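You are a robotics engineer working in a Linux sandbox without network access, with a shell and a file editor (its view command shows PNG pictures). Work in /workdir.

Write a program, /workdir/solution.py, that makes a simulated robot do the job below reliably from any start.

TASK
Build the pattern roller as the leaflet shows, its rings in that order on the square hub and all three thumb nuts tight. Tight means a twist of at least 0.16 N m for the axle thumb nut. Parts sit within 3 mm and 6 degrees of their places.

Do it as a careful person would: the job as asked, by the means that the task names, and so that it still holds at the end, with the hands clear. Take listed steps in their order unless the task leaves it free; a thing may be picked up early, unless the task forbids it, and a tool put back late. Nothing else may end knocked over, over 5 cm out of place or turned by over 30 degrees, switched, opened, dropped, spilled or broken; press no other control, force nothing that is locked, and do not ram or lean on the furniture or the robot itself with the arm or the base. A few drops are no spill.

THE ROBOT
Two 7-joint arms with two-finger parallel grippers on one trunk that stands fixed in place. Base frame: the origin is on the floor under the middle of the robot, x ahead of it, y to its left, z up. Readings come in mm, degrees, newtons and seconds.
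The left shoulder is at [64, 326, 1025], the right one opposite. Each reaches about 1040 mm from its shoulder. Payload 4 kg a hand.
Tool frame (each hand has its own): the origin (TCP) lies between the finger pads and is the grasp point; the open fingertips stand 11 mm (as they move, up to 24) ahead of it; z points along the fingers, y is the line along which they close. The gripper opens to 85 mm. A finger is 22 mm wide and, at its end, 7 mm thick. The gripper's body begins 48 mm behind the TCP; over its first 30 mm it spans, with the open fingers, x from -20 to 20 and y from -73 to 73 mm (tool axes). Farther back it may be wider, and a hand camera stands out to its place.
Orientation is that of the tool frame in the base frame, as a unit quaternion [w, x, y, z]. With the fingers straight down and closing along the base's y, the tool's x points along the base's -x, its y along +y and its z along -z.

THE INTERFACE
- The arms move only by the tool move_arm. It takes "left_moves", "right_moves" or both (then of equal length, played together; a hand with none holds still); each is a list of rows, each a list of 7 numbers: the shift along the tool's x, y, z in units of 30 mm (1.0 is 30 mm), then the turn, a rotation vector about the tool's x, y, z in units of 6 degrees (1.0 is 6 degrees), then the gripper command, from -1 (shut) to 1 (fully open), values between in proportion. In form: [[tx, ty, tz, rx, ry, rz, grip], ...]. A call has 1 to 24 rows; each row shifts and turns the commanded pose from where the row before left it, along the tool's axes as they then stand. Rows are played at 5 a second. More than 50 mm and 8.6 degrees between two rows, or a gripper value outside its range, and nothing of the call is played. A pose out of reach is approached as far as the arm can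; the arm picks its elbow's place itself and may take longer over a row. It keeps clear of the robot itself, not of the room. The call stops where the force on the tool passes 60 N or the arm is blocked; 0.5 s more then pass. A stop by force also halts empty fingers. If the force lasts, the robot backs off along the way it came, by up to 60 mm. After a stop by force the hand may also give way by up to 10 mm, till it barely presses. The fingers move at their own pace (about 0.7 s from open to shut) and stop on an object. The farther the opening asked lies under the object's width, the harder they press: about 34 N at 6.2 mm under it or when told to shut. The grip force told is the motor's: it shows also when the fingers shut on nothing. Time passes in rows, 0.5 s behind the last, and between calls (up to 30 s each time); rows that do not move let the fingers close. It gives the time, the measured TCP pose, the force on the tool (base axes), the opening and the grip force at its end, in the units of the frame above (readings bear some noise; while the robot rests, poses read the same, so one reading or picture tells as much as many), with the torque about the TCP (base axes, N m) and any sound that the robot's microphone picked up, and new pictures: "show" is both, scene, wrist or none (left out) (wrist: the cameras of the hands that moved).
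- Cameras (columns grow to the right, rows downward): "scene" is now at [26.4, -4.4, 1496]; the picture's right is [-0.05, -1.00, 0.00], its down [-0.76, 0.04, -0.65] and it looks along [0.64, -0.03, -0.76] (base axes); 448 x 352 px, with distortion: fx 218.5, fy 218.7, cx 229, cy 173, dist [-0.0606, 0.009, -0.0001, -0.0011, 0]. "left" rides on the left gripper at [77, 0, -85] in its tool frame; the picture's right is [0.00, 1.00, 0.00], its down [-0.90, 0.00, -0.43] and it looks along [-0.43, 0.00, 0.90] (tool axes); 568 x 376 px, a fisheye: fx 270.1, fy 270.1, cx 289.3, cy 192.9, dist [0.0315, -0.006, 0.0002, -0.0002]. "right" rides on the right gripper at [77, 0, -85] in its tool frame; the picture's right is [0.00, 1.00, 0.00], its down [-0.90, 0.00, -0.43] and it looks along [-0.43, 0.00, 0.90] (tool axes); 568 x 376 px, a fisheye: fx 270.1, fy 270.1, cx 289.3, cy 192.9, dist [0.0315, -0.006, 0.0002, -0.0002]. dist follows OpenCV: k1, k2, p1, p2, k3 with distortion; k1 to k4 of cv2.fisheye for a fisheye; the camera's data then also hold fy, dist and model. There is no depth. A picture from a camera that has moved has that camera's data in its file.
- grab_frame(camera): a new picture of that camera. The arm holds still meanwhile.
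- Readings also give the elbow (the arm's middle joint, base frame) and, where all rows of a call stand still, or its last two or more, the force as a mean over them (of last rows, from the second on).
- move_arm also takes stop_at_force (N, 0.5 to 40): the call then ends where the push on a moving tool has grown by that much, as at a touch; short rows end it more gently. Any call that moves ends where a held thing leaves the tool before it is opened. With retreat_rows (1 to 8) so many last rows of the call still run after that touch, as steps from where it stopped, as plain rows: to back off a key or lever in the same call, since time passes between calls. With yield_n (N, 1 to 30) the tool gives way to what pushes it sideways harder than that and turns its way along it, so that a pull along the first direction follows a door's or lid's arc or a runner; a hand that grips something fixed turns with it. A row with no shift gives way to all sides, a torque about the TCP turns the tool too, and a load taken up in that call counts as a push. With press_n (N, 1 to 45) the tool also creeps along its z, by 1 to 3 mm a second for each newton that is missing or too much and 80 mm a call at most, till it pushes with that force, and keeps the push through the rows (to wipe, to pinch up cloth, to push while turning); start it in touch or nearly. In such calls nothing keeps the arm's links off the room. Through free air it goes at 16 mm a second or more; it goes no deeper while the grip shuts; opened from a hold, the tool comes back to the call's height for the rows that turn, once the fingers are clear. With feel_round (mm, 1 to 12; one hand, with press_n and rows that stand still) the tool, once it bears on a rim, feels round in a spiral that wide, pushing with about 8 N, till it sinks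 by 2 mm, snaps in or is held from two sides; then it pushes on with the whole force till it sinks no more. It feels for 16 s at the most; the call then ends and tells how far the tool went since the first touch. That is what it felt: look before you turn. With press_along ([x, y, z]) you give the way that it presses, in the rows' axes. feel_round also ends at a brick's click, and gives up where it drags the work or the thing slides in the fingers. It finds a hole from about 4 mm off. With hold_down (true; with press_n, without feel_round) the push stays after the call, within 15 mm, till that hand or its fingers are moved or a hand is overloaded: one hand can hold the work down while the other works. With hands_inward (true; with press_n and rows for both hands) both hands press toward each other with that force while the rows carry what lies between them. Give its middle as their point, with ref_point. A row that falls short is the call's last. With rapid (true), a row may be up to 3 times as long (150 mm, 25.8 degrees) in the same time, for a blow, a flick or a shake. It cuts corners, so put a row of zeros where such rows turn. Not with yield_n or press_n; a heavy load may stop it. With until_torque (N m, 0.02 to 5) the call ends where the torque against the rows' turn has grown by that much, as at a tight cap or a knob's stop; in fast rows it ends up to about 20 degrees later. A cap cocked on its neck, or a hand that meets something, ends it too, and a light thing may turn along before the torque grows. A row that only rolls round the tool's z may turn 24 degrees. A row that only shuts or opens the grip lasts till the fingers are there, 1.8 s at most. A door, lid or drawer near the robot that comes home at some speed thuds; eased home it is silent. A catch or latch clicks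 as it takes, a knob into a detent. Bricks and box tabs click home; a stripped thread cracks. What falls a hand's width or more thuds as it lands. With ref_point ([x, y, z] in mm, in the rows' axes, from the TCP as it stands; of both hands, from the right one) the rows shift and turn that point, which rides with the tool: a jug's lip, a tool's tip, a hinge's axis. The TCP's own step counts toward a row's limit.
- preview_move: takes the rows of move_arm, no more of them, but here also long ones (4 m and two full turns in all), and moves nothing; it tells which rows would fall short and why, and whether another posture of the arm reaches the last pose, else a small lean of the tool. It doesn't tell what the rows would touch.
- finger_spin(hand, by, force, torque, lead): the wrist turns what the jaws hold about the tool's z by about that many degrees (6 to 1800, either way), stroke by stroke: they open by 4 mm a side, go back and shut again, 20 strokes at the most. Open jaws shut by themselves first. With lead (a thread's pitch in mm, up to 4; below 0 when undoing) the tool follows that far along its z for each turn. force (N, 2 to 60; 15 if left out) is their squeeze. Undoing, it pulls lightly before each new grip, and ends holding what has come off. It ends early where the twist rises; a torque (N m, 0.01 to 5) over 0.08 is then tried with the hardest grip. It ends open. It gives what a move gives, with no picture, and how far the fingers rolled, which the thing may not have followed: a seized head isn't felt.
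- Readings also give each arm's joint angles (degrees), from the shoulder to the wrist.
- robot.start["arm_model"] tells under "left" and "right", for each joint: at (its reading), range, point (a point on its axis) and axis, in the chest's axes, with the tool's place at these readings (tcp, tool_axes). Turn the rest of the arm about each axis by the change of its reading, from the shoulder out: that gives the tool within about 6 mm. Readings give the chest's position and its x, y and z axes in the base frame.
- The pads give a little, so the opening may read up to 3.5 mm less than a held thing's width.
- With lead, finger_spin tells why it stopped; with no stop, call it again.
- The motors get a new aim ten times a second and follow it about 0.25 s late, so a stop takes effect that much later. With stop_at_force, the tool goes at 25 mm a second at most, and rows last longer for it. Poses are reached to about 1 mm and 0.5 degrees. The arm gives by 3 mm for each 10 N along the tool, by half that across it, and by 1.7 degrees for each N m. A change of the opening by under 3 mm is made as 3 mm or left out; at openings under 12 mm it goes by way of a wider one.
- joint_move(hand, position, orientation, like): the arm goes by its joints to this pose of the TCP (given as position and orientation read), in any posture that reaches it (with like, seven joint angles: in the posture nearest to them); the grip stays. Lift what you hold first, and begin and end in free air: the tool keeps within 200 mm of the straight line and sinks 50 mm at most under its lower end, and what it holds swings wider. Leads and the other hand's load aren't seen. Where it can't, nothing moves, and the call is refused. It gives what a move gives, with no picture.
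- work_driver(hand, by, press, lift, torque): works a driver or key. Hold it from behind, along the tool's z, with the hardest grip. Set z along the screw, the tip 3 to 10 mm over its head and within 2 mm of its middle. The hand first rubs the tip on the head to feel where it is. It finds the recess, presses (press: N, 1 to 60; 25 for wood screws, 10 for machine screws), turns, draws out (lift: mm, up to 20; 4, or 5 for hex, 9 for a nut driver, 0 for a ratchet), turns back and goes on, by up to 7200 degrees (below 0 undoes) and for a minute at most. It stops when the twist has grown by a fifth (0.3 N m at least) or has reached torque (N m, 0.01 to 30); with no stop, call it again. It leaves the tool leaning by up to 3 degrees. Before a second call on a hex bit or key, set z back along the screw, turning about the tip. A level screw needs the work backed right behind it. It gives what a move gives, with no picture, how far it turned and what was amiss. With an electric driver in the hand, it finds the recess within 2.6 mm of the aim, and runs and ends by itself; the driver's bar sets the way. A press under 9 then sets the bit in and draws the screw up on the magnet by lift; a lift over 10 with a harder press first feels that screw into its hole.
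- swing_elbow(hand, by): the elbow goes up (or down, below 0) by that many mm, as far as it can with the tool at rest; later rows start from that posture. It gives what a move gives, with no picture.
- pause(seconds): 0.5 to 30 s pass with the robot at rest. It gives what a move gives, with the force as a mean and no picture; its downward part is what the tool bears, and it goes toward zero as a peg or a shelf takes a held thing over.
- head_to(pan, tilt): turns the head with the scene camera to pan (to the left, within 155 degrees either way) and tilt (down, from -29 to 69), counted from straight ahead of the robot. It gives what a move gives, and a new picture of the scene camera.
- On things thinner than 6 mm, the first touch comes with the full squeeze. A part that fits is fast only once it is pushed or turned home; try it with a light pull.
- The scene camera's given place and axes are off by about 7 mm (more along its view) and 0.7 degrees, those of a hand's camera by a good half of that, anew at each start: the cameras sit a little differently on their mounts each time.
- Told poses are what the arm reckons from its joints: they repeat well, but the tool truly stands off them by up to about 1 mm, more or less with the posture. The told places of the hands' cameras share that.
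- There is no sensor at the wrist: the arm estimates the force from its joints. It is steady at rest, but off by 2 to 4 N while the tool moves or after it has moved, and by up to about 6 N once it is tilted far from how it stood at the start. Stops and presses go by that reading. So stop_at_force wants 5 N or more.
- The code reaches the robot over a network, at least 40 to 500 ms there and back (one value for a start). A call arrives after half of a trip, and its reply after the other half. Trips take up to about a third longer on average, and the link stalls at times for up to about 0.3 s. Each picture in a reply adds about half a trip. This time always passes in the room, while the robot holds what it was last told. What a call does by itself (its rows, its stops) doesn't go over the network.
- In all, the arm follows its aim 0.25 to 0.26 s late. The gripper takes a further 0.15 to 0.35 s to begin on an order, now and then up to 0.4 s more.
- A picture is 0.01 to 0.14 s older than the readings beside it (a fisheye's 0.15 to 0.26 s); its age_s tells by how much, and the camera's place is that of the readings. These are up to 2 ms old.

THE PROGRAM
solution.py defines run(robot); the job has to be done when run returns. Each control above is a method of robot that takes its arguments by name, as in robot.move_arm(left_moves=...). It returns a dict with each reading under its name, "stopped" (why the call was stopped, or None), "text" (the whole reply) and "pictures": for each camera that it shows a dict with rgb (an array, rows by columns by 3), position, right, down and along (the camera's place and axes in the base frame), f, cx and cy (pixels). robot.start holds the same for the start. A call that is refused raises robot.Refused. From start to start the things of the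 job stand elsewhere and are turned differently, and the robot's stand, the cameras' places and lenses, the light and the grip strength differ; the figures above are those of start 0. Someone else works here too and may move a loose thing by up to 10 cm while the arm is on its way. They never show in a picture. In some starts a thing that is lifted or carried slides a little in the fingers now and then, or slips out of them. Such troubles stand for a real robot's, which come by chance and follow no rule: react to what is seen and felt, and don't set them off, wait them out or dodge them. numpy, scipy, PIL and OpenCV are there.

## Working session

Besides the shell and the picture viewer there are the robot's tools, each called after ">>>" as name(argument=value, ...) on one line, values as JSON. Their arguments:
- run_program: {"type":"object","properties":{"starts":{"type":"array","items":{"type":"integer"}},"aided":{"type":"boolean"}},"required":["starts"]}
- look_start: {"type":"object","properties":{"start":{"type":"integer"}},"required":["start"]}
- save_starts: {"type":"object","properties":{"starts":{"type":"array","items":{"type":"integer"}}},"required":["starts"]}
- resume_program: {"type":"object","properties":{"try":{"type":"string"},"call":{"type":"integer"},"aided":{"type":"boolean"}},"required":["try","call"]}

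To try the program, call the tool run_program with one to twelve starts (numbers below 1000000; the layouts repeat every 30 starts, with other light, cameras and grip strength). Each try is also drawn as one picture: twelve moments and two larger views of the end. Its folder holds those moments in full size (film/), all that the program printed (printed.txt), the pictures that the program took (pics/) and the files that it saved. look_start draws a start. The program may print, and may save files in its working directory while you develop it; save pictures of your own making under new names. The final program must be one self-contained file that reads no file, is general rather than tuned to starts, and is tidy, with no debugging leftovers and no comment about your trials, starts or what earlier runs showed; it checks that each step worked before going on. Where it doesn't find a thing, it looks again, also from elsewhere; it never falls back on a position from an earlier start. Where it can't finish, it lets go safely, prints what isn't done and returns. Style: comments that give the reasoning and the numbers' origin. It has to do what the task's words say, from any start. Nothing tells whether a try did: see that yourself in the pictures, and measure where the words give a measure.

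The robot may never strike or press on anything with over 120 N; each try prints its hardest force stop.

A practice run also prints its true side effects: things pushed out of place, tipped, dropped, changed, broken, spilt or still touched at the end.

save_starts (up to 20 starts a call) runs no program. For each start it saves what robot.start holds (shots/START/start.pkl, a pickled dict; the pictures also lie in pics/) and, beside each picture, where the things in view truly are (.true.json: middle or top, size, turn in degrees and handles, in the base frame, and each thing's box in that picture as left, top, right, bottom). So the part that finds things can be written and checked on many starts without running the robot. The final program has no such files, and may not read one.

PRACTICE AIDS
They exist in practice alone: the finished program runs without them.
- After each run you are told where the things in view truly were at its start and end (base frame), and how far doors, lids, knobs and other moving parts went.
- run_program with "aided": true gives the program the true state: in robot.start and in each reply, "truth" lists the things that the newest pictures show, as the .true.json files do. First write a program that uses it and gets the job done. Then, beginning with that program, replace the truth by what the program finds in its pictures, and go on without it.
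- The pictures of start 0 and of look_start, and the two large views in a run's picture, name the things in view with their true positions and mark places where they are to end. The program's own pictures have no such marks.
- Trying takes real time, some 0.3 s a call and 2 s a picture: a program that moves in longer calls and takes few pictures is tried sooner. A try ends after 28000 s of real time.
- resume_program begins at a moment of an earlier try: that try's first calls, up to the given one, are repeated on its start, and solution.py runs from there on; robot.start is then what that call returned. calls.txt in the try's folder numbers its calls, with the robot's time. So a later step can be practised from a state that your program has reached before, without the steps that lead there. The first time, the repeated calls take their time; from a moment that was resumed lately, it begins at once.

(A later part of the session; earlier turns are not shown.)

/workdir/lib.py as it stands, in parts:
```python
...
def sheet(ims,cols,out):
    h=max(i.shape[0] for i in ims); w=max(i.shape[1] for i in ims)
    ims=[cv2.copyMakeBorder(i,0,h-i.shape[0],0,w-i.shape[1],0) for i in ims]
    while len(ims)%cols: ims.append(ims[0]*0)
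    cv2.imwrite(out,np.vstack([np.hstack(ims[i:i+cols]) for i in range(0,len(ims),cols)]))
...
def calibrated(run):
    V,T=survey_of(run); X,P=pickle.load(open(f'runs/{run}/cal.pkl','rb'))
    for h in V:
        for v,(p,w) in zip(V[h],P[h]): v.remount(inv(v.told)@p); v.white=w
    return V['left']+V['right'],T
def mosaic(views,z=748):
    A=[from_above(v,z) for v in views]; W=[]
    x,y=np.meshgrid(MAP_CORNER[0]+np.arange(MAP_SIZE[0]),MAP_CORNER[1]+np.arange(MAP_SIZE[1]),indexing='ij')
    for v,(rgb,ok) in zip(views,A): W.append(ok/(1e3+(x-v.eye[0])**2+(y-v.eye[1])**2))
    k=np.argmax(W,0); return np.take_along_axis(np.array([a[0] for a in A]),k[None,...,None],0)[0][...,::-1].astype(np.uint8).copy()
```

```bash
cd /workdir && cat src/20_cam.py src/22_calib.py src/24_boards.py
```

```text
# ---------------------------------------------------------------- hand cameras

class View:
    """One fisheye picture with the camera's pose (x right, y down, z along).

    told is the pose as the robot reckons it; mount is how the camera really sits off that.
    """

    def __init__(self, picture, gap, mount):
        self.rgb = np.asarray(picture["rgb"], np.float32)
        self.f = np.array([picture["f"], picture.get("fy", picture["f"])], float)
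        self.centre = np.array([picture["cx"], picture["cy"]], float)
        self.dist = np.asarray(picture["dist"], float)
        u, _, v = np.linalg.svd(np.array([picture["right"], picture["down"], picture["along"]], float).T)
        self.told = pose(picture["position"], u @ v)
        self.smooth = cv2.GaussianBlur(self.rgb, (0, 0), 0.7)
        self.gap = gap
        self.remount(mount)

    def place(self, camera):
        self.pose, self.eye, self.back = camera, camera[:3, 3], inv(camera)

    def remount(self, mount):
        """Sets the camera's pose, and marks the pixels that are inside the lens's circle and beside the fingers."""
        self.place(self.told @ mount)
        free = np.zeros(self.rgb.shape[:2], np.uint8)
        cv2.circle(free, tuple(int(c) for c in self.centre), int(1.06 * self.f[0]), 1, -1)
        for solid in hand_solids(round(self.gap))[:11]:
            outline = self.pixels_of(apply(inv(CAMERA @ mount), solid.skin))
            cv2.fillConvexPoly(free, cv2.convexHull(np.round(outline).astype(np.int32)), 0)
        free[:3] = free[-3:] = free[:, :3] = free[:, -3:] = 0
        self.free = cv2.erode(free, np.ones((3, 3), np.uint8)) > 0

    def stretch(self, angle):
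        return 1 + np.polyval(np.r_[self.dist[3::-1], 0.0], angle * angle)

    def pixels_of(self, local):
        r = np.hypot(local[..., 0], local[..., 1]) + 1e-9
        angle = np.arctan2(r, local[..., 2])
        return self.centre + self.f * local[..., :2] * (angle * self.stretch(angle) / r)[..., None]

    def pixels(self, points):
        return self.pixels_of(apply(self.back, points))

    def rays(self, pixels):
        xy = (np.asarray(pixels, float) - self.centre) / self.f
        r = np.hypot(xy[..., 0], xy[..., 1]) + 1e-9
        angle = r
        for _ in range(6):
            angle = r / self.stretch(angle)
        local = np.concatenate([xy * (np.sin(angle) / r)[..., None], np.cos(angle)[..., None]], -1)
        return local @ self.pose[:3, :3].T

    def on_level(self, pixels, z):
        rays = self.rays(pixels)
        return self.eye + rays * ((z - self.eye[2]) / np.minimum(rays[..., 2:], -1e-3))

    @cached_property
    def edge_maps(self):
        """For eight directions across an edge: how clearly one runs there, from 0 to 1."""
        dx, dy = (cv2.Sobel(self.smooth, -1, a, 1 - a, scale=1 / 8) for a in (1, 0))
        change = [np.linalg.norm(np.cos(a) * dx + np.sin(a) * dy, axis=2) for a in np.arange(8) * np.pi / 8]
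        # Grain gives about 1.5 grey levels a pixel.
        clear = [np.maximum(change[k] - change[k - 4] - 1.5, 0) for k in range(8)]
        return np.array([cv2.GaussianBlur(c / (c + 4), (0, 0), 1.6) for c in clear], np.float32)

    def coloured(self, kind):
        tint = tints(self.smooth, self.white)
        return np.all((tint > kind.low) & (tint < kind.high), -1).astype(np.float32)

    def shows(self, pixels):
        return self.free.take(self.cells(pixels))

    def cells(self, pixels):
        rows, columns = self.free.shape
        return (np.clip(pixels[..., 1] + 0.5, 0, rows - 1).astype(int) * columns
                + np.clip(pixels[..., 0] + 0.5, 0, columns - 1).astype(int))


def sample(image, pixels):
    grid = np.asarray(pixels, np.float32).reshape(len(pixels), -1, 2)
    values = cv2.remap(image, grid, None, cv2.INTER_LINEAR, borderMode=cv2.BORDER_REPLICATE)
    return values.reshape(pixels.shape[:-1] + image.shape[2:])


def edge_points(view, shape, relative, covers=()):
    """The shape's visible edge points, their pixels and their normals in the picture.

    relative is the shape's pose in the camera's frame; covers are (shape, pose) pairs, likewise.
    """
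    index = shape.seen(inv(relative)[:3, 3])
    local = apply(relative, shape.points[index])
    pixels = view.pixels_of(local)
    along = view.pixels_of(local + 0.1 * shape.tangents[index] @ relative[:3, :3].T) - pixels
    length = np.linalg.norm(along, axis=1)
    # Edges that run nearly along the line of sight have no usable direction.
    keep = view.shows(pixels) & (length * np.linalg.norm(local, axis=1) > 0.03 * view.f[0])
    for other, place in covers:
        back = inv(place)
        keep &= ~other.hides(back[:3, 3], apply(back, local), 1.0)
    normals = along[keep][:, ::-1] * [1, -1] / length[keep, None]
    return index[keep], pixels[keep], normals


def edge_profile(view, pixels, normals, reach):
    """Colour change per pixel across each edge, at half-pixel steps within the reach."""
    steps = np.arange(-2 * round(reach) - 2, 2 * round(reach) + 3) * 0.5
    along = normals[:, ::-1] * [1, -1]
    line = pixels[:, None] + steps[:, None] * normals[:, None]
    colour = sum(sample(view.smooth, line + k * along[:, None]) for k in (-1, 0, 1)) / 3
    return steps[1:-1], np.linalg.norm(colour[:, 2:] - colour[:, :-2], axis=2)


def find_edges(view, pixels, normals, reach):
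    """Offset and strength of the most likely picture edge across each model edge point."""
    steps, change = edge_profile(view, pixels, normals, reach)
    middle = change[:, 1:-1]
    peak = (middle >= change[:, :-2]) & (middle > change[:, 2:])
    merit = peak * np.sqrt(middle) * np.exp(-0.5 * (steps[1:-1] / (0.7 * reach)) ** 2)
    best = merit.argmax(1) + 1
    rows = np.arange(len(best))
    a, b, c = change[rows, best - 1], change[rows, best], change[rows, best + 1]
    offset = steps[best] + 0.25 * np.clip((a - c) / np.minimum(a - 2 * b + c, -1e-6), -1, 1)
    return offset, np.where(merit.max(1) > 0, b, 0.0)


def fit_edges(layout, spread, reaches=(6, 4, 3, 2, 2), start=None):
    """Gauss-Newton fit of parameters x so that model edges lie on picture edges.

    layout(x) lists (view, shape, pose in the camera's frame, covers); spread is each parameter's
    prior standard deviation about zero. Returns x and its covariance.
    """
    spread = np.asarray(spread, float)
    x = np.zeros(len(spread)) if start is None else np.array(start, float)
    information = np.diag(spread ** -2.0)
    for reach in reaches:
        now = layout(x)
        nudged = [layout(x + 0.01 * e) for e in np.eye(len(x))]
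        slopes, offsets, weights = [], [], []
        for k, (view, shape, relative, covers) in enumerate(now):
            index, pixels, normals = edge_points(view, shape, relative, covers)
            if len(index) < 4:
                continue
            offset, strength = find_edges(view, pixels, normals, reach)
            moved = view.pixels_of(np.array([apply(n[k][2], n[k][1].points[index]) for n in nudged]))
            slopes.append(np.sum((moved - pixels) * normals, 2).T / 0.01)
            offsets.append(offset)
            # Grain alone gives changes of 2 to 3 grey levels a pixel; real edges count fully from 15.
            weights.append(np.clip((strength - 3) / 12, 0, 1))
        if not slopes:
            break
        J, r, w = np.vstack(slopes), np.concatenate(offsets), np.concatenate(weights)
        step = np.zeros(len(x))
        for width in np.geomspace(0.6 * reach, 0.2 * reach, 5):
            robust = w / (1 + ((r - J @ step) / width) ** 2) ** 2
            information = (J.T * robust) @ J + np.diag(spread ** -2.0)
            step = np.linalg.solve(information, J.T @ (robust * r) - x / spread ** 2)
        x = x + step
    return x, np.linalg.inv(information)


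def nudge(x):
    """A small motion: three shifts and a rotation vector."""
    return pose(x[:3], turn(x[3:6]))


def fit_pose(views, shape, rough, spread, covers=(), reaches=(6, 4, 3, 2, 2)):
    """The shape's pose that suits the pictures' edges, near the rough one.

    spread tells how far it may be off: along the base's axes (mm) and round them (degrees).
    """
    middle = apply(rough, shape.middle)
    free = np.flatnonzero(spread)

    def moved(x):
        change = np.zeros(6)
        change[free] = x
        return shift(*change[:3]) @ about(middle, turn(change[3:])) @ rough

    hidden = [[(other, view.back @ place) for other, place in covers] for view in views]

    def layout(x):
        place = moved(x)
        return [(view, shape, view.back @ place, cover) for view, cover in zip(views, hidden)]

    return moved(fit_edges(layout, np.array(spread, float)[free], reaches)[0])


# ---------------------------------------------------------------- the table from above

# Maps of the table have one cell a millimetre: rows go along x and columns along y, from this corner.
MAP_CORNER, MAP_SIZE = np.array([430.0, -720.0]), (600, 1440)


def from_above(view, z):
    """The picture laid out on the level z, and where it has something to show."""
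    x, y = np.meshgrid(*(c + 4 * np.arange(n // 4) + 1.5 for c, n in zip(MAP_CORNER, MAP_SIZE)), indexing="ij")
    points = np.dstack([x, y, np.full(x.shape, z)])
    pixels = view.pixels(points)
    # Beyond 520 mm a pixel covers more than 2 x 4 mm of the table.
    valid = view.shows(pixels) & (np.linalg.norm(points - view.eye, axis=2) < 520)
    pixels = cv2.resize(pixels.astype(np.float32), MAP_SIZE[::-1])
    valid = cv2.resize(valid.astype(np.float32), MAP_SIZE[::-1]) > 0.99
    return cv2.remap(view.rgb, pixels, None, cv2.INTER_CUBIC).clip(0, 255), valid


def tints(rgb, reference=(0.0, 0.0, 0.0)):
    """Logarithms of red over green, blue over green and green: shade and exposure change only the last."""
    r, g, b = np.moveaxis(np.log(rgb + 8.0), -1, 0)
    return np.stack([r - g, b - g, g], -1) - np.asarray(reference, np.float32)


def table_tint(views):
    """The table's grey-green as this camera gives it: the commonest nearly grey colour on the table's level."""
    seen = np.vstack([tints(rgb[::4, ::4][valid[::4, ::4]]) for rgb, valid in (from_above(v, TABLE) for v in views)])
    tint = np.array([-0.06, -0.04, 5.1])
    for width in (0.14, 0.1, 0.07, 0.05):
        tint = np.median(seen[np.all(np.abs(seen - tint) < [width, width, 0.7], 1)], 0)
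    return tint


def disc(diameter):
    return cv2.getStructuringElement(cv2.MORPH_ELLIPSE, (diameter, diameter))


def track_stains(views):
    """Follows paint stains on the table from picture to picture: rows of stain, picture, column and row."""
    maps = []
    for view in views:
        rgb, valid = from_above(view, TABLE)
        tint = tints(cv2.GaussianBlur(rgb, (0, 0), 0.8), view.white)
        bare = np.all(np.abs(tint) < [0.07, 0.07, 0.35], -1).astype(np.uint8)
        bare = cv2.erode(cv2.morphologyEx(bare, cv2.MORPH_CLOSE, disc(13)) & valid, disc(27), borderValue=0)
        maps.append((tint[..., 2] - cv2.GaussianBlur(tint[..., 2], (0, 0), 6), bare))
    rows, stain = [], 0
    for detail, bare in maps:
        bare[:30] = bare[-30:] = bare[:, :30] = bare[:, -30:] = 0
    for detail, bare in maps:
        corners = cv2.goodFeaturesToTrack(detail, 40, 0.01, 14, mask=bare, blockSize=9)
        for x, y in [] if corners is None else corners[:, 0].astype(int):
            found = []
            for number, (other, valid) in enumerate(maps):
                match = cv2.matchTemplate(other[y - 22:y + 23, x - 22:x + 23], detail[y - 10:y + 11, x - 10:x + 11],
                                          cv2.TM_CCOEFF_NORMED)
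                _, best, _, (a, b) = cv2.minMaxLoc(match)
                if valid[y, x] and best > 0.88 and 0 < a < 24 and 0 < b < 24:
                    fine = [0.5 * (m[0] - m[2]) / min(m[0] - 2 * m[1] + m[2], -1e-6)
                            for m in (match[b - 1:b + 2, a], match[b, a - 1:a + 2])]
                    place = MAP_CORNER + [y + b - 12, x + a - 12] + fine
                    found.append([stain, number, *views[number].pixels(np.r_[place, TABLE])])
            if len(found) >= 3:
                rows, stain = rows + found, stain + 1
    return np.array(rows).reshape(-1, 4)


def calibrate(views):
    """Finds how the camera sits on its mount: it must put each stain on one spot of the table in all pictures.

    The mount is off by some millimetres and tenths of a degree. Each told pose adds an error of its
    own (0.3 mm, 0.04 degrees), which is estimated along with it so that it does not bend the result.
    """
    spread = np.r_[3, 3, 6, 0.6, 0.6, 0.6, np.tile([0.3, 0.3, 0.3, 0.04, 0.04, 0.04], len(views))]
    x = np.zeros(len(spread))
    for _ in range(2):
        rows = track_stains(views)
        stain, number = rows[:, :2].astype(int).T
        places, slopes = np.zeros((len(rows), 2)), np.zeros((len(rows), 2, len(x)))
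        for k, view in enumerate(views):
            pixels, here, spots = rows[number == k, 2:], view.pose, []
            for change in np.vstack([np.zeros(6), 0.01 * np.eye(6)]):
                view.place(here @ nudge(change))
                spots.append(view.on_level(pixels, TABLE)[:, :2])
            view.place(here)
            places[number == k] = spots[0]
            slope = np.stack(spots[1:], -1) / 0.01 - spots[0][..., None] / 0.01
            slopes[number == k, :, :6] = slopes[number == k, :, 6 * k + 6:6 * k + 12] = slope
        step, together = np.zeros(len(x)), stain[:, None] == stain
        weight = np.ones(len(rows))
        for width in (3, 1.5, 0.8, 0.5, 0.4, 0.4):
            centring = np.eye(len(rows)) - together * weight / (together @ weight)[:, None]
            r, J = centring @ places, np.tensordot(centring, slopes, 1)
            # Matches are good to about 0.25 mm.
            weighted = J * weight[:, None, None] / 0.25 ** 2
            information = np.einsum("nia,nib->ab", weighted, J) + np.diag(spread ** -2.0)
            step = -np.linalg.solve(information, np.einsum("nia,ni->a", weighted, r) + x / spread ** 2)
            weight = 1e-6 + 1 / (1 + np.sum((r + J @ step) ** 2, 1) / width ** 2) ** 2
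        x = x + step
        for k, view in enumerate(views):
            view.remount(nudge(x[:6] + x[6 * k + 6:6 * k + 12]))
    return x[:6], np.sqrt(np.diag(np.linalg.inv(information)))[:6], len(rows), np.median(np.linalg.norm(r+J@step,axis=1)), x[6:].reshape(-1,6).std(0)


def find_boards(views):
    """Poses of the two tan boards, the left one first: rectangles that are tan within and not just outside."""
    tan, count = np.zeros(MAP_SIZE, np.float32), np.zeros(MAP_SIZE, np.float32)
    for view in views:
        rgb, valid = from_above(view, BOARD)
        tint = tints(rgb, view.white)
        tan += valid & (tint[..., 0] - tint[..., 1] > 0.27) & (tint[..., 0] > 0.1) & (tint[..., 1] < -0.14)
        count += valid
    tan = cv2.resize(tan / np.maximum(count, 1), None, fx=0.25, fy=0.25, interpolation=cv2.INTER_AREA)
    cells = np.dstack(np.meshgrid(np.arange(-200, 201, 4.0), np.arange(-200, 201, 4.0), indexing="ij"))
    yaws, scores = np.arange(-20, 21, 2), []
    for yaw in yaws:
        outside = (np.abs(cells @ turn(yaw * EZ)[:2, :2]) - BOARD_SIZE / 2).max(-1)
        within, without = (outside < 0) & (outside > -40), (outside > 0) & (outside < 16)
        scores.append(cv2.filter2D(tan, -1, within / within.sum() - without / without.sum(),
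                                   borderType=cv2.BORDER_CONSTANT))
    scores, boards = np.array(scores), []
    for first, last in ((len(tan[0]) // 2, None), (0, len(tan[0]) // 2)):
        half = scores[..., first:last]
        k, row, column = np.unravel_index(half.argmax(), half.shape)
        rough = pose([*(MAP_CORNER + 4 * np.array([row, first + column]) + 1.5), TABLE], turn(yaws[k] * EZ))
        boards.append((fit_pose(views, SHAPES["board"], rough, (5, 5, 0, 0, 0, 3)), half.max()))
    return boards
```

```bash
cd /workdir && cat src/26_find.py src/30_arm.py src/tb.py src/t7.py src/dev_tail.py lib.py fnd.py cal.py dev.py
```

```text
# ---------------------------------------------------------------- finding the parts

class Part:
    def __init__(self, kind, place, score=1.0):
        self.kind, self.pose, self.score = kind, place, score

    @property
    def middle(self):
        return apply(self.pose, self.kind.shape.middle)

    @property
    def skin(self):
        return apply(self.pose, self.kind.shape.skin)

    def overlaps(self, other):
        inside = other.kind.shape.distance(apply(inv(other.pose), self.skin)) < -2
        return inside.mean() > 0.05


def ground(boards, points, grown=0.0):
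    """The height of the table or the board under each point."""
    level = np.full(points.shape[:-1], TABLE)
    for board in boards:
        local = (points[..., :2] - board[:2, 3]) @ board[:2, :2]
        level[np.all(np.abs(local) < BOARD_SIZE / 2 + grown, -1)] = BOARD
    return level


def attitudes(kind, tilt):
    """Turns of a part with its axis at this tilt, so close together that its rim moves 7 mm between them."""
    count = int(np.ceil(2 * np.pi * kind.shape.radius / 7))
    if tilt % 180 == 0:
        yaws = np.linspace(0, 360 / kind.fold, min(count // kind.fold, 3 if kind.fold > 1 else 48),
                           endpoint=False) if kind.fold else [0]
    else:
        sweep = 180 if tilt == 90 and kind.flips and kind.fold != 1 else 360
        yaws = np.linspace(0, sweep, max(6, int(count * np.sin(np.radians(tilt)) * sweep / 360)), endpoint=False)
    return [turn(yaw * EZ) @ turn(tilt * EX) for yaw in yaws]


def best_views(views, point, count):
    """The nearest pictures that show the point and 25 mm round it, and then those that show a part of that."""
    around = point + np.c_[circle(25, sides=8), np.zeros(8)]
    shown = [view.shows(view.pixels(around)).mean() for view in views]
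    order = np.argsort([norm(view.eye - point) / (share + 1e-3) for view, share in zip(views, shown)])
    return [views[k] for k in order[:count] if shown[k] > 0.3]


def likely_cells(views, kind, cells):
    """Of the cells (x, y, ground level), those over which the pictures have the part's colour and some edges."""
    width = min(kind.shape.radius, 22) * 0.6
    colour, edges, count = np.zeros((3, len(cells)))
    points = cells + min(kind.height, 40) / 2 * EZ
    for view in views:
        distance = np.linalg.norm(points - view.eye, axis=1)
        index = view.cells(view.pixels(points))
        weight = view.free.take(index) * (distance < 560) / distance ** 2
        blur = width * view.f[0] / (view.eye[2] - TABLE)
        colour += weight * cv2.GaussianBlur(view.coloured(kind), (0, 0), blur).take(index)
        edges += weight * cv2.GaussianBlur(view.edge_maps.max(0), (0, 0), blur).take(index)
        count += weight
    return cells[(colour > 0.16 * count) & (edges > 0.09 * count)]


def rough_places(views, kind, tilts, cells, boards):
    """Tries the part in each attitude with its middle over each cell; gives the scores and poses, best first.

    The cells are taken in tiles of 48 mm, within which the part shows the same edges and
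    its picture moves in proportion.
    """
    shape, found = kind.shape, []
    turns = [R for tilt in tilts for R in attitudes(kind, tilt)]
    tiles, tile_of = np.unique(cells[:, :2] // 48, axis=0, return_inverse=True)
    for number in range(len(tiles)):
        here = cells[tile_of.ravel() == number]
        centre = here.mean(0)
        chosen = best_views(views, centre + 10 * EZ, 4)
        for R in turns if chosen else ():
            corners = (shape.corners - shape.middle) @ R.T
            feet = corners[np.argsort(corners[:, 2])[:len(corners) // 2:4]]
            rest = (ground(boards, here[:, None] + feet, -3.0) - feet[:, 2]).max(1)
            # The plate lies on rails, 8 mm above its board.
            middles = np.vstack([np.c_[here[:, :2], rest + lift] for lift in ((0, 8) if kind.name == "plate" else (0,))])
            place = pose(middles.mean(0) - R @ shape.middle, R)
            total, count = np.zeros((2, len(middles)))
            for view in chosen:
                index = shape.seen_from(apply(inv(place), view.eye))
                points = apply(place, shape.points[index])
                steps = np.concatenate([np.zeros((1, len(index), 3)), np.eye(3)[:, None] + 0 * points,
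                                        [shape.tangents[index] @ R.T]])
                pixels = view.pixels(points + steps)
                slopes, pixels = pixels[1:] - pixels[0], pixels[0]
                way = np.round(np.arctan2(slopes[3, :, 0], -slopes[3, :, 1]) * 8 / np.pi).astype(int) % 8
                index = view.cells(pixels + np.tensordot(middles - middles.mean(0), slopes[:3], 1))
                shown = view.free.take(index)
                total += (view.edge_maps.take(index + way * view.free.size) * shown).mean(1)
                count += shown.mean(1)
            score = total / (count + 0.3)
            found.append((score.max(), shift(*(middles[score.argmax()] - middles.mean(0))) @ place))
    return sorted(found, key=lambda entry: -entry[0])


def agreement(views, kind, place, covers=()):
    """How well the pictures bear the part out: the shares of its edges and of its colour that are there."""
    shape, edges, colour = kind.shape, [], []
    for view in views:
        index, pixels, normals = edge_points(view, shape, view.back @ place,
                                             [(other, view.back @ at) for other, at in covers])
        if len(index) < 12:
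            continue
        offset, strength = find_edges(view, pixels, normals, 2)
        edges.append(np.clip((strength - 3) / 7, 0, 1) * np.exp(-0.5 * (offset / 0.8) ** 2))
        inner = view.pixels(apply(place, shape.core))
        tint = tints(sample(view.smooth, inner), view.white)
        colour.append(np.all((tint > kind.low) & (tint < kind.high), 1)[view.shows(inner)])
    if not edges:
        return 0.0, 0.0
    return np.concatenate(edges).mean(), np.r_[np.concatenate(colour), 0].mean()


def settle(views, kind, place, covers=(), spread=(4, 4, 4, 10, 10, 10)):
    """The part's pose from a rough one. A square bore may be turned any way, so that is searched between two fits."""
    if kind.name == "frame":
        spread = (*spread[:2], 0.5, 0, 0, spread[5])
    place = fit_pose(views, kind.shape, place, spread, covers, (7, 5, 3))
    if kind.fold == 4:
        place = max((place @ spin(a) for a in range(0, 90, 15)), key=lambda p: agreement(views, kind, p, covers)[0])
    return fit_pose(views, kind.shape, place, spread, covers, (4, 3, 2, 2))


# ---------------------------------------------------------------- the arms

POSTURE = [0, 30, -10, 100, 10, 25, 0]


class Arm:
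    """One arm. It keeps the commanded pose (aim), because rows count from that and not from the reading."""

    def __init__(self, robot, name):
        self.robot, self.name = robot, name
        self.side = 1 if name == "left" else -1
        self.shoulder = np.array([64.0, 326.0 * self.side, 1025.0])
        self.mount = np.eye(4)
        self.opening = 85.0
        self.read(robot.start)
        self.aim = self.pose

    def read(self, reply):
        w, x, y, z = reply[self.name + "_orientation"]
        self.pose = pose(reply[self.name + "_position"], Rotation.from_quat([x, y, z, w]).as_matrix())
        self.force = np.array(reply[self.name + "_ft_force"], float)
        self.torque = np.array(reply[self.name + "_ft_torque"], float)
        self.gap = reply[self.name + "_finger_gap"]
        self.joints = np.array(reply[self.name + "_joint angles"], float)
        self.reply = reply

    def rows_through(self, poses, step):
        rows, here = [], self.aim
        for there in poses:
            travel = there[:3, 3] - here[:3, 3]
            swing = turn_vector(here[:3, :3].T @ there[:3, :3])
            count = max(1, int(np.ceil(max(norm(travel) / step, norm(swing) / 8.0) - 1e-6)))
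            for k in range(count):
                axes = here[:3, :3] @ turn(swing * k / count)
                rows.append([*(travel @ axes / count / 30), *(swing / count / 6), self.opening / 42.5 - 1])
            here = there
        return np.array(rows).tolist()

    def move(self, *poses, step=45.0, picture=False, loaded=False, **options):
        """Goes through the poses in straight lines; tells whether the last one was reached."""
        if picture:
            poses += (poses[-1],) * 2
        rows = self.rows_through(poses, step)
        while rows:
            part, rows = rows[:24], rows[24:]
            if picture and not rows:
                options["show"] = "wrist"
            self.read(self.robot.move_arm(**{self.name + "_moves": part}, **options))
            if self.reply["stopped"]:
                self.aim = self.pose
                return False
        error = inv(poses[-1]) @ self.pose
        there = norm(error[:3, 3]) < 3 and norm(turn_vector(error[:3, :3])) < 1.5
        self.aim = poses[-1] if (there or loaded) and "press_n" not in options else self.pose
        return there

    def jump(self, goal):
        x, y, z, w = Rotation.from_matrix(goal[:3, :3]).as_quat().tolist()
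        self.read(self.robot.joint_move(hand=self.name, position=goal[:3, 3].tolist(), orientation=[w, x, y, z],
                                        like=POSTURE))
        self.aim = self.pose if self.reply["stopped"] else goal

    def open_to(self, opening):
        self.opening = float(np.clip(opening, 0, 85))
        self.move(self.aim, loaded=True)

    def view(self):
        reply = self.reply if self.name in self.reply.get("pictures", {}) else self.robot.grab_frame(camera=self.name)
        return View(reply["pictures"][self.name], self.gap, self.mount)
XR=np.array([1.5,2.1,-4.6,-.04,0,.2]); XL=np.array([0.27,.14,6.0,.22,-.43,.09])
def up(T,z): return pose([T[0,3],T[1,3],max(z,T[2,3])],T[:3,:3])
def travel(a,T,z=930,**k): return a.move(up(a.aim,z),up(T,z),T,**k)
def look_pose(t,az,lean,dist):
    R=leaning(az,lean); C=R@CAMERA[:3,:3]
    return pose(np.array(t)-C[:,2]*dist,C)@inv(CAMERA)
def pads(g):
    z=tip_ahead(g)
    return Shape(Solid(rectangle(-13,13,g/2,g/2+30),z-60,z),Solid(rectangle(-13,13,-g/2-30,-g/2),z-60,z))
def refine(a,views,name,T0,sd=(3,3,1,.01,.01,5),extra=()):
    def layout(x):
        return [(v,SHAPES[name],inv(v.pose)@T0@nudge(x),[(pads(a.gap),inv(CAMERA@a.mount))]+[(SHAPES[n],inv(v.pose)@T) for n,T in extra]) for v in views]
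    x,C=fit_edges(layout,sd); print('  fit',name,x); return T0@nudge(x)
def grasp_pose(P,az,lean,width,c):
    # pad's low corner on the part's axis, c above its foot
    R=leaning(az,lean)
    return pose(P[:3,3]+[0,0,c]-R@[-11,0,tip_ahead(width)],R)
def tool_of(a,v): return v.told@inv(CAMERA)
def pick(a,name,P,az,width,c,lean=40):
    a.opening=85
    travel(a,look_pose(apply(P,SHAPES[name].middle),az,lean,200+SHAPES[name].middle[2]),picture=True); v=a.view()
    P=refine(a,[v],name,P)
    if name=='hub': az=az+wrap(heading(P[:3,0])-az,90)
    G=grasp_pose(P,az,lean,width,c); a.opening=width+14
    a.move(shift(z=50)@G,G,step=25); a.open_to(0); brief(a,'grip')
    H=inv(a.pose)@P
    a.move(shift(z=20)@a.aim,step=10); a.move(up(a.aim,930),picture=True); v=a.view()
    H2=inv(tool_of(a,v))@refine(a,[v],name,tool_of(a,v)@H,(2,2,1,1,1,2))
    return H2

def aligned(A,H,az,n=4):
    return min((A@spin(k*360/n) for k in range(n)),key=lambda S:abs(wrap(heading((S@inv(H))[:3,0])-az)))
def arms(robot,run):
    L=Arm(robot,'left'); R=Arm(robot,'right'); L.mount=nudge(XL); R.mount=nudge(XR)
    _,log=pickle.load(open(f'/workdir/runs/{run}/log.pkl','rb'))
    return L,R,[k for n,k,r in log if n=='mark' and k[0]=='state'][-1][1]
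def truth(a,*names): print([(t['name'][:8],t['centre'],t['yaw'],t['tilt'],t['foot_top_z']) for t in a.reply['truth'] if t['name'][:4] in names])
SURVEY=[((600,470,1030),15,35),((740,400,1030),0,40),((760,200,1030),-20,35),((660,40,1030),-45,35),((520,120,1020),-10,50),((560,260,1020),-55,55),((570,330,1080),0,30)]
def camera_at(p,az,lean):
    return pose(p,leaning(az,lean)@CAMERA[:3,:3])@inv(CAMERA)
def main(robot):
    L=Arm(robot,'left'); R=Arm(robot,'right')
    for a in (L,R):
        p,az,lean=SURVEY[-1]; a.jump(camera_at(np.array(p)*[1,a.side,1],az,lean))
    for a in (L,R):
        for p,az,lean in SURVEY:
            ok=a.move(camera_at(np.array(p)*[1,a.side,1],az*a.side,lean),picture=True)
            if not ok: print(a.name,p,'short',a.joints)
    print(L.joints,R.joints)

import pickle
np.set_printoptions(precision=2,suppress=True,linewidth=200)
class Log:
    def __init__(s,robot):
        s._r=robot; s.start=robot.start; s.Refused=robot.Refused; s.log=[]
    def __getattr__(s,n):
        f=getattr(s._r,n)
        def g(**k):
            r=f(**k); s.log.append((n,k,r)); return r
        return g
    def mark(s,t): s.log.append(('mark',t,None))
    def save(s): pickle.dump((s.start,s.log),open('log.pkl','wb'))
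def brief(a,tag=''):
    r=a.reply
    print(f"{tag} t={r['time_s']} p={a.pose[:3,3]} aim-p={a.aim[:3,3]-a.pose[:3,3]} F={a.force} M={a.torque} gap={a.gap}",r['stopped'] or '', ' | '.join(l for l in r['text'].split('\n') if not l.startswith(('time_s','left','right','chest','head','stopped'))))
def run(robot):
    robot=Log(robot)
    try: main(robot)
    finally: robot.save()
import glob,pickle,sys
for _f in [f[13:-3] for f in sorted(glob.glob('/workdir/src/[0-9]*.py'))]: exec(compile(open(f'/workdir/src/{_f}.py').read(),_f,'exec'))
from dev import load,q2R
def overlay(view,items,scale=4,pad=14,box=None,res=False):
    pts=[edge_points(view,s,r,c) for s,r,c in items]
    allp=np.vstack([p[1] for p in pts]+[np.zeros((0,2))])
    if box is None:
        if len(allp)==0: allp=np.array([[284,188.]])
        x0,y0=np.maximum(allp.min(0)-pad,0).astype(int); x1,y1=(allp.max(0)+pad).astype(int)
    else: x0,y0,x1,y1=box
    im=view.rgb[y0:y1,x0:x1,::-1].astype(np.uint8)
    if scale>20: scale=scale/max(im.shape[:2])
    im=cv2.resize(im,None,fx=scale,fy=scale,interpolation=cv2.INTER_CUBIC)
    for p in allp: cv2.circle(im,tuple(np.round(((p-[x0,y0]+.5)*scale-.5)*16).astype(int)),int(12),(255,255,0),-1,cv2.LINE_AA,4)
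    return im
def sheet(ims,cols,out):
    h=max(i.shape[0] for i in ims); w=max(i.shape[1] for i in ims)
    ims=[cv2.copyMakeBorder(i,0,h-i.shape[0],0,w-i.shape[1],0) for i in ims]
    while len(ims)%cols: ims.append(ims[0]*0)
    cv2.imwrite(out,np.vstack([np.hstack(ims[i:i+cols]) for i in range(0,len(ims),cols)]))
NAME={'patt':'frame','squa':'hub','leaf':'leaf','ring':'spacer','flow':'flower','flan':'bush','foam':'foam','tie ':'sleeve','roll':'handle','top ':'plate','axle':'nut'}
def survey_of(run):
    E=[e for e in load(run) if e['tag']!='start']; out={}
    for h in('left','right'): out[h]=[View(e['pic'],e['r'][h+'_finger_gap'],np.eye(4)) for e in E if e['hand']==h][:7]
    T={}
    for e in E[:14]:
        for t in e.get('truth') or []: T[(t['name'],tuple(t['centre']))]=dict(t,kind=NAME.get(t['name'][:4]))
    return out,list(T.values())
def runs(p): return sorted((d[5:] for d in glob.glob(f'runs/{p}_start*')),key=lambda d:int(d.split('start')[1]))
def calibrated(run):
    V,T=survey_of(run); X,P=pickle.load(open(f'runs/{run}/cal.pkl','rb'))
    for h in V:
        for v,(p,w) in zip(V[h],P[h]): v.remount(inv(v.told)@p); v.white=w
    return V['left']+V['right'],T
def mosaic(views,z=748):
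    A=[from_above(v,z) for v in views]; W=[]
    x,y=np.meshgrid(MAP_CORNER[0]+np.arange(MAP_SIZE[0]),MAP_CORNER[1]+np.arange(MAP_SIZE[1]),indexing='ij')
    for v,(rgb,ok) in zip(views,A): W.append(ok/(1e3+(x-v.eye[0])**2+(y-v.eye[1])**2))
    k=np.argmax(W,0); return np.take_along_axis(np.array([a[0] for a in A]),k[None,...,None],0)[0][...,::-1].astype(np.uint8).copy()
from lib import *
import time
for run in runs('010')[int(sys.argv[1]):int(sys.argv[2])]:
    V,T=calibrated(run); B=[b for b,_ in find_boards(V)]
    g=np.dstack(np.meshgrid(np.arange(470,990,4.),np.arange(-640,640,4.),[0.])).reshape(-1,3); g[:,2]=ground(B,g)
    print(run)
    for kind in KINDS.values():
        t=time.time(); c=likely_cells(V,kind,g); t1=time.time(); F=rough_places(V,kind,kind.tilts,c,B); t2=time.time()
        C=[]
        for s,p in F:
            m=apply(p,kind.shape.middle)
            if all(norm(m-x[1])>15 for x in C): C.append((s,m,p))
            if len(C)>=kind.count+2: break
        out=''
        for s,m,p in C:
            vs=best_views(V,m,4); p=settle(vs,kind,p); m=apply(p,kind.shape.middle); e,col=agreement(vs,kind,p)
            d=min([(norm(m-x['centre']),angle_between(p[:3,2],EZ)-x['tilt']) for x in T if x['kind']==kind.name]+[(999,0)])
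            out+=f" [{s:.2f} e{e:.2f} c{col:.2f} d{d[0]:.1f}"+(f" t{d[1]:.0f}]" if d[0]<20 else "]")
        print(f"  {kind.name:6s} {len(c):5d} {t1-t:.1f} {t2-t1:.1f} {time.time()-t2:.1f}",out)
from lib import *
import time,os
for run in runs(sys.argv[1]):
    V,T=survey_of(run); X={}
    for h in V:
        w=table_tint(V[h])
        for v in V[h]: v.white=w
        X[h]=calibrate(V[h])[0]
    pickle.dump((X,{h:[(v.pose,v.white) for v in V[h]] for h in V}),open(f'runs/{run}/cal.pkl','wb'))
import pickle,numpy as np,cv2,sys
from scipy.spatial.transform import Rotation as Rot
np.set_printoptions(precision=2,suppress=True,linewidth=200)
def q2R(q): return Rot.from_quat([q[1],q[2],q[3],q[0]]).as_matrix()
def load(run):
    start,log=pickle.load(open(f'/workdir/runs/{run}/log.pkl','rb'))
    out=[];last=dict(start);tag=''
    for h in [h for h in('left','right') if h in start['pictures']]:
        out.append(dict(hand=h,pic=start['pictures'][h],r=start,tag='start',i=0))
    for i,(n,k,r) in enumerate(log):
        if n=='mark': tag=k; continue
        if 'left_position' in r: last=r
        for h,p in r.get('pictures',{}).items():
            out.append(dict(hand=h,pic=p,r=last,tag=tag,i=i,truth=r.get('truth'))); tag=''
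    return out
```

View /workdir/start0/pics/000_scene.png

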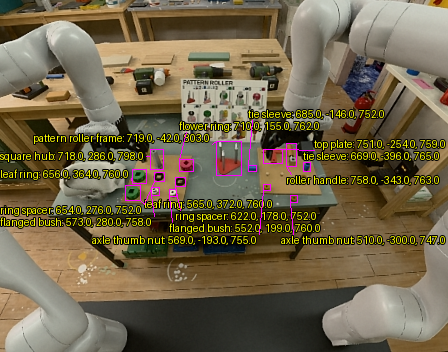

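```bash
cd /workdir && ls v | head -80; cat shots/0/pics/000_scene.true.json | head -c 3500
```

```text
a.png
b.png
c.png
l007.png
l008.png
l010.png
l011.png
m0.png
m1.png
m2.png
o_left.png
o_right.png
s.png
s2.png
{"time_s": 0.0, "things": [{"name": "pattern roller frame", "centre": [719.0, -42.0, 803.0], "size": [106.0, 113.0, 127.0], "yaw": 10.0, "tilt": 0, "foot_top_z": [740.0, 867.0], "box": [216, 141, 241, 175]}, {"name": "square hub", "centre": [718.0, 286.0, 798.0], "size": [38.0, 38.0, 100.0], "yaw": -128.0, "tilt": 0, "foot_top_z": [748.0, 848.0], "box": [150, 149, 163, 169]}, {"name": "leaf ring", "centre": [565.0, 372.0, 760.0], "size": [57.0, 57.0, 24.0], "yaw": -95.0, "tilt": 0, "foot_top_z": [748.0, 772.0], "box": [125, 185, 140, 200]}, {"name": "ring spacer", "centre": [654.0, 276.0, 752.0], "size": [44.0, 44.0, 8.0], "yaw": -95.0, "tilt": 0, "foot_top_z": [748.0, 756.0], "box": [154, 172, 164, 181]}, {"name": "flower ring", "centre": [710.0, 155.0, 762.0], "size": [57.0, 57.0, 28.0], "yaw": -132.0, "tilt": 0, "foot_top_z": [748.0, 776.0], "box": [179, 159, 193, 171]}, {"name": "ring spacer", "centre": [622.0, 178.0, 752.0], "size": [44.0, 44.0, 8.0], "yaw": -10.0, "tilt": 0, "foot_top_z": [748.0, 756.0], "box": [175, 177, 185, 186]}, {"name": "leaf ring", "centre": [656.0, 364.0, 760.0], "size": [57.0, 57.0, 24.0], "yaw": -95.0, "tilt": 0, "foot_top_z": [748.0, 772.0], "box": [132, 169, 146, 183]}, {"name": "flanged bush", "centre": [573.0, 280.0, 758.0], "size": [28.0, 28.0, 21.0], "yaw": 179.0, "tilt": 0, "foot_top_z": [748.0, 769.0], "box": [151, 187, 159, 195]}, {"name": "foam feed sleeve", "centre": [823.0, 371.0, 787.0], "size": [55.0, 55.0, 84.0], "yaw": -86.0, "tilt": 12, "foot_top_z": [739.0, 834.0]}, {"name": "flanged bush", "centre": [552.0,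 199.0, 760.0], "size": [28.0, 28.0, 21.0], "yaw": -95.0, "tilt": 180, "foot_top_z": [750.0, 771.0], "box": [169, 189, 176, 196]}, {"name": "tie sleeve", "centre": [685.0, -146.0, 752.0], "size": [26.0, 26.0, 35.0], "yaw": -5.0, "tilt": 90, "foot_top_z": [735.0, 769.0], "box": [248, 165, 256, 171]}, {"name": "tie sleeve", "centre": [669.0, -396.0, 765.0], "size": [26.0, 26.0, 35.0], "yaw": -55.0, "tilt": 0, "foot_top_z": [748.0, 783.0], "box": [303, 162, 310, 171]}, {"name": "roller handle", "centre": [758.0, -343.0, 763.0], "size": [29.0, 131.0, 30.0], "yaw": 85.0, "tilt": 0, "foot_top_z": [747.0, 778.0], "box": [286, 143, 296, 166]}, {"name": "top plate", "centre": [751.0, -254.0, 759.0], "size": [88.0, 93.0, 6.0], "yaw": -95.0, "tilt": 0, "foot_top_z": [756.0, 762.0], "box": [263, 149, 282, 163]}, {"name": "axle thumb nut", "centre": [510.0, -300.0, 747.0], "size": [28.0, 28.0, 14.0], "yaw": -106.0, "tilt": 0, "foot_top_z": [740.0, 754.0], "box": [290, 195, 297, 202]}, {"name": "axle thumb nut", "centre": [569.0, -193.0, 755.0], "size": [28.0, 28.0, 14.0], "yaw": -60.0, "tilt": 0, "foot_top_z": [748.0, 762.0], "box": [263, 184, 270, 190]}]}
```

```bash
cd /workdir && cat > mos.py <<'E'
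from lib import *
ims=[]
for r in sys.argv[1:]:
    V,T=calibrated(r); m=mosaic(V)[::-1,::-1]; ims.append(m[30:,120:-120].copy())
sheet(ims,1,'v/s.png')
E
rm -f v/s.png; OMP_NUM_THREADS=1 python3 mos.py 010_start2 010_start5
```

```text
(no output)
```

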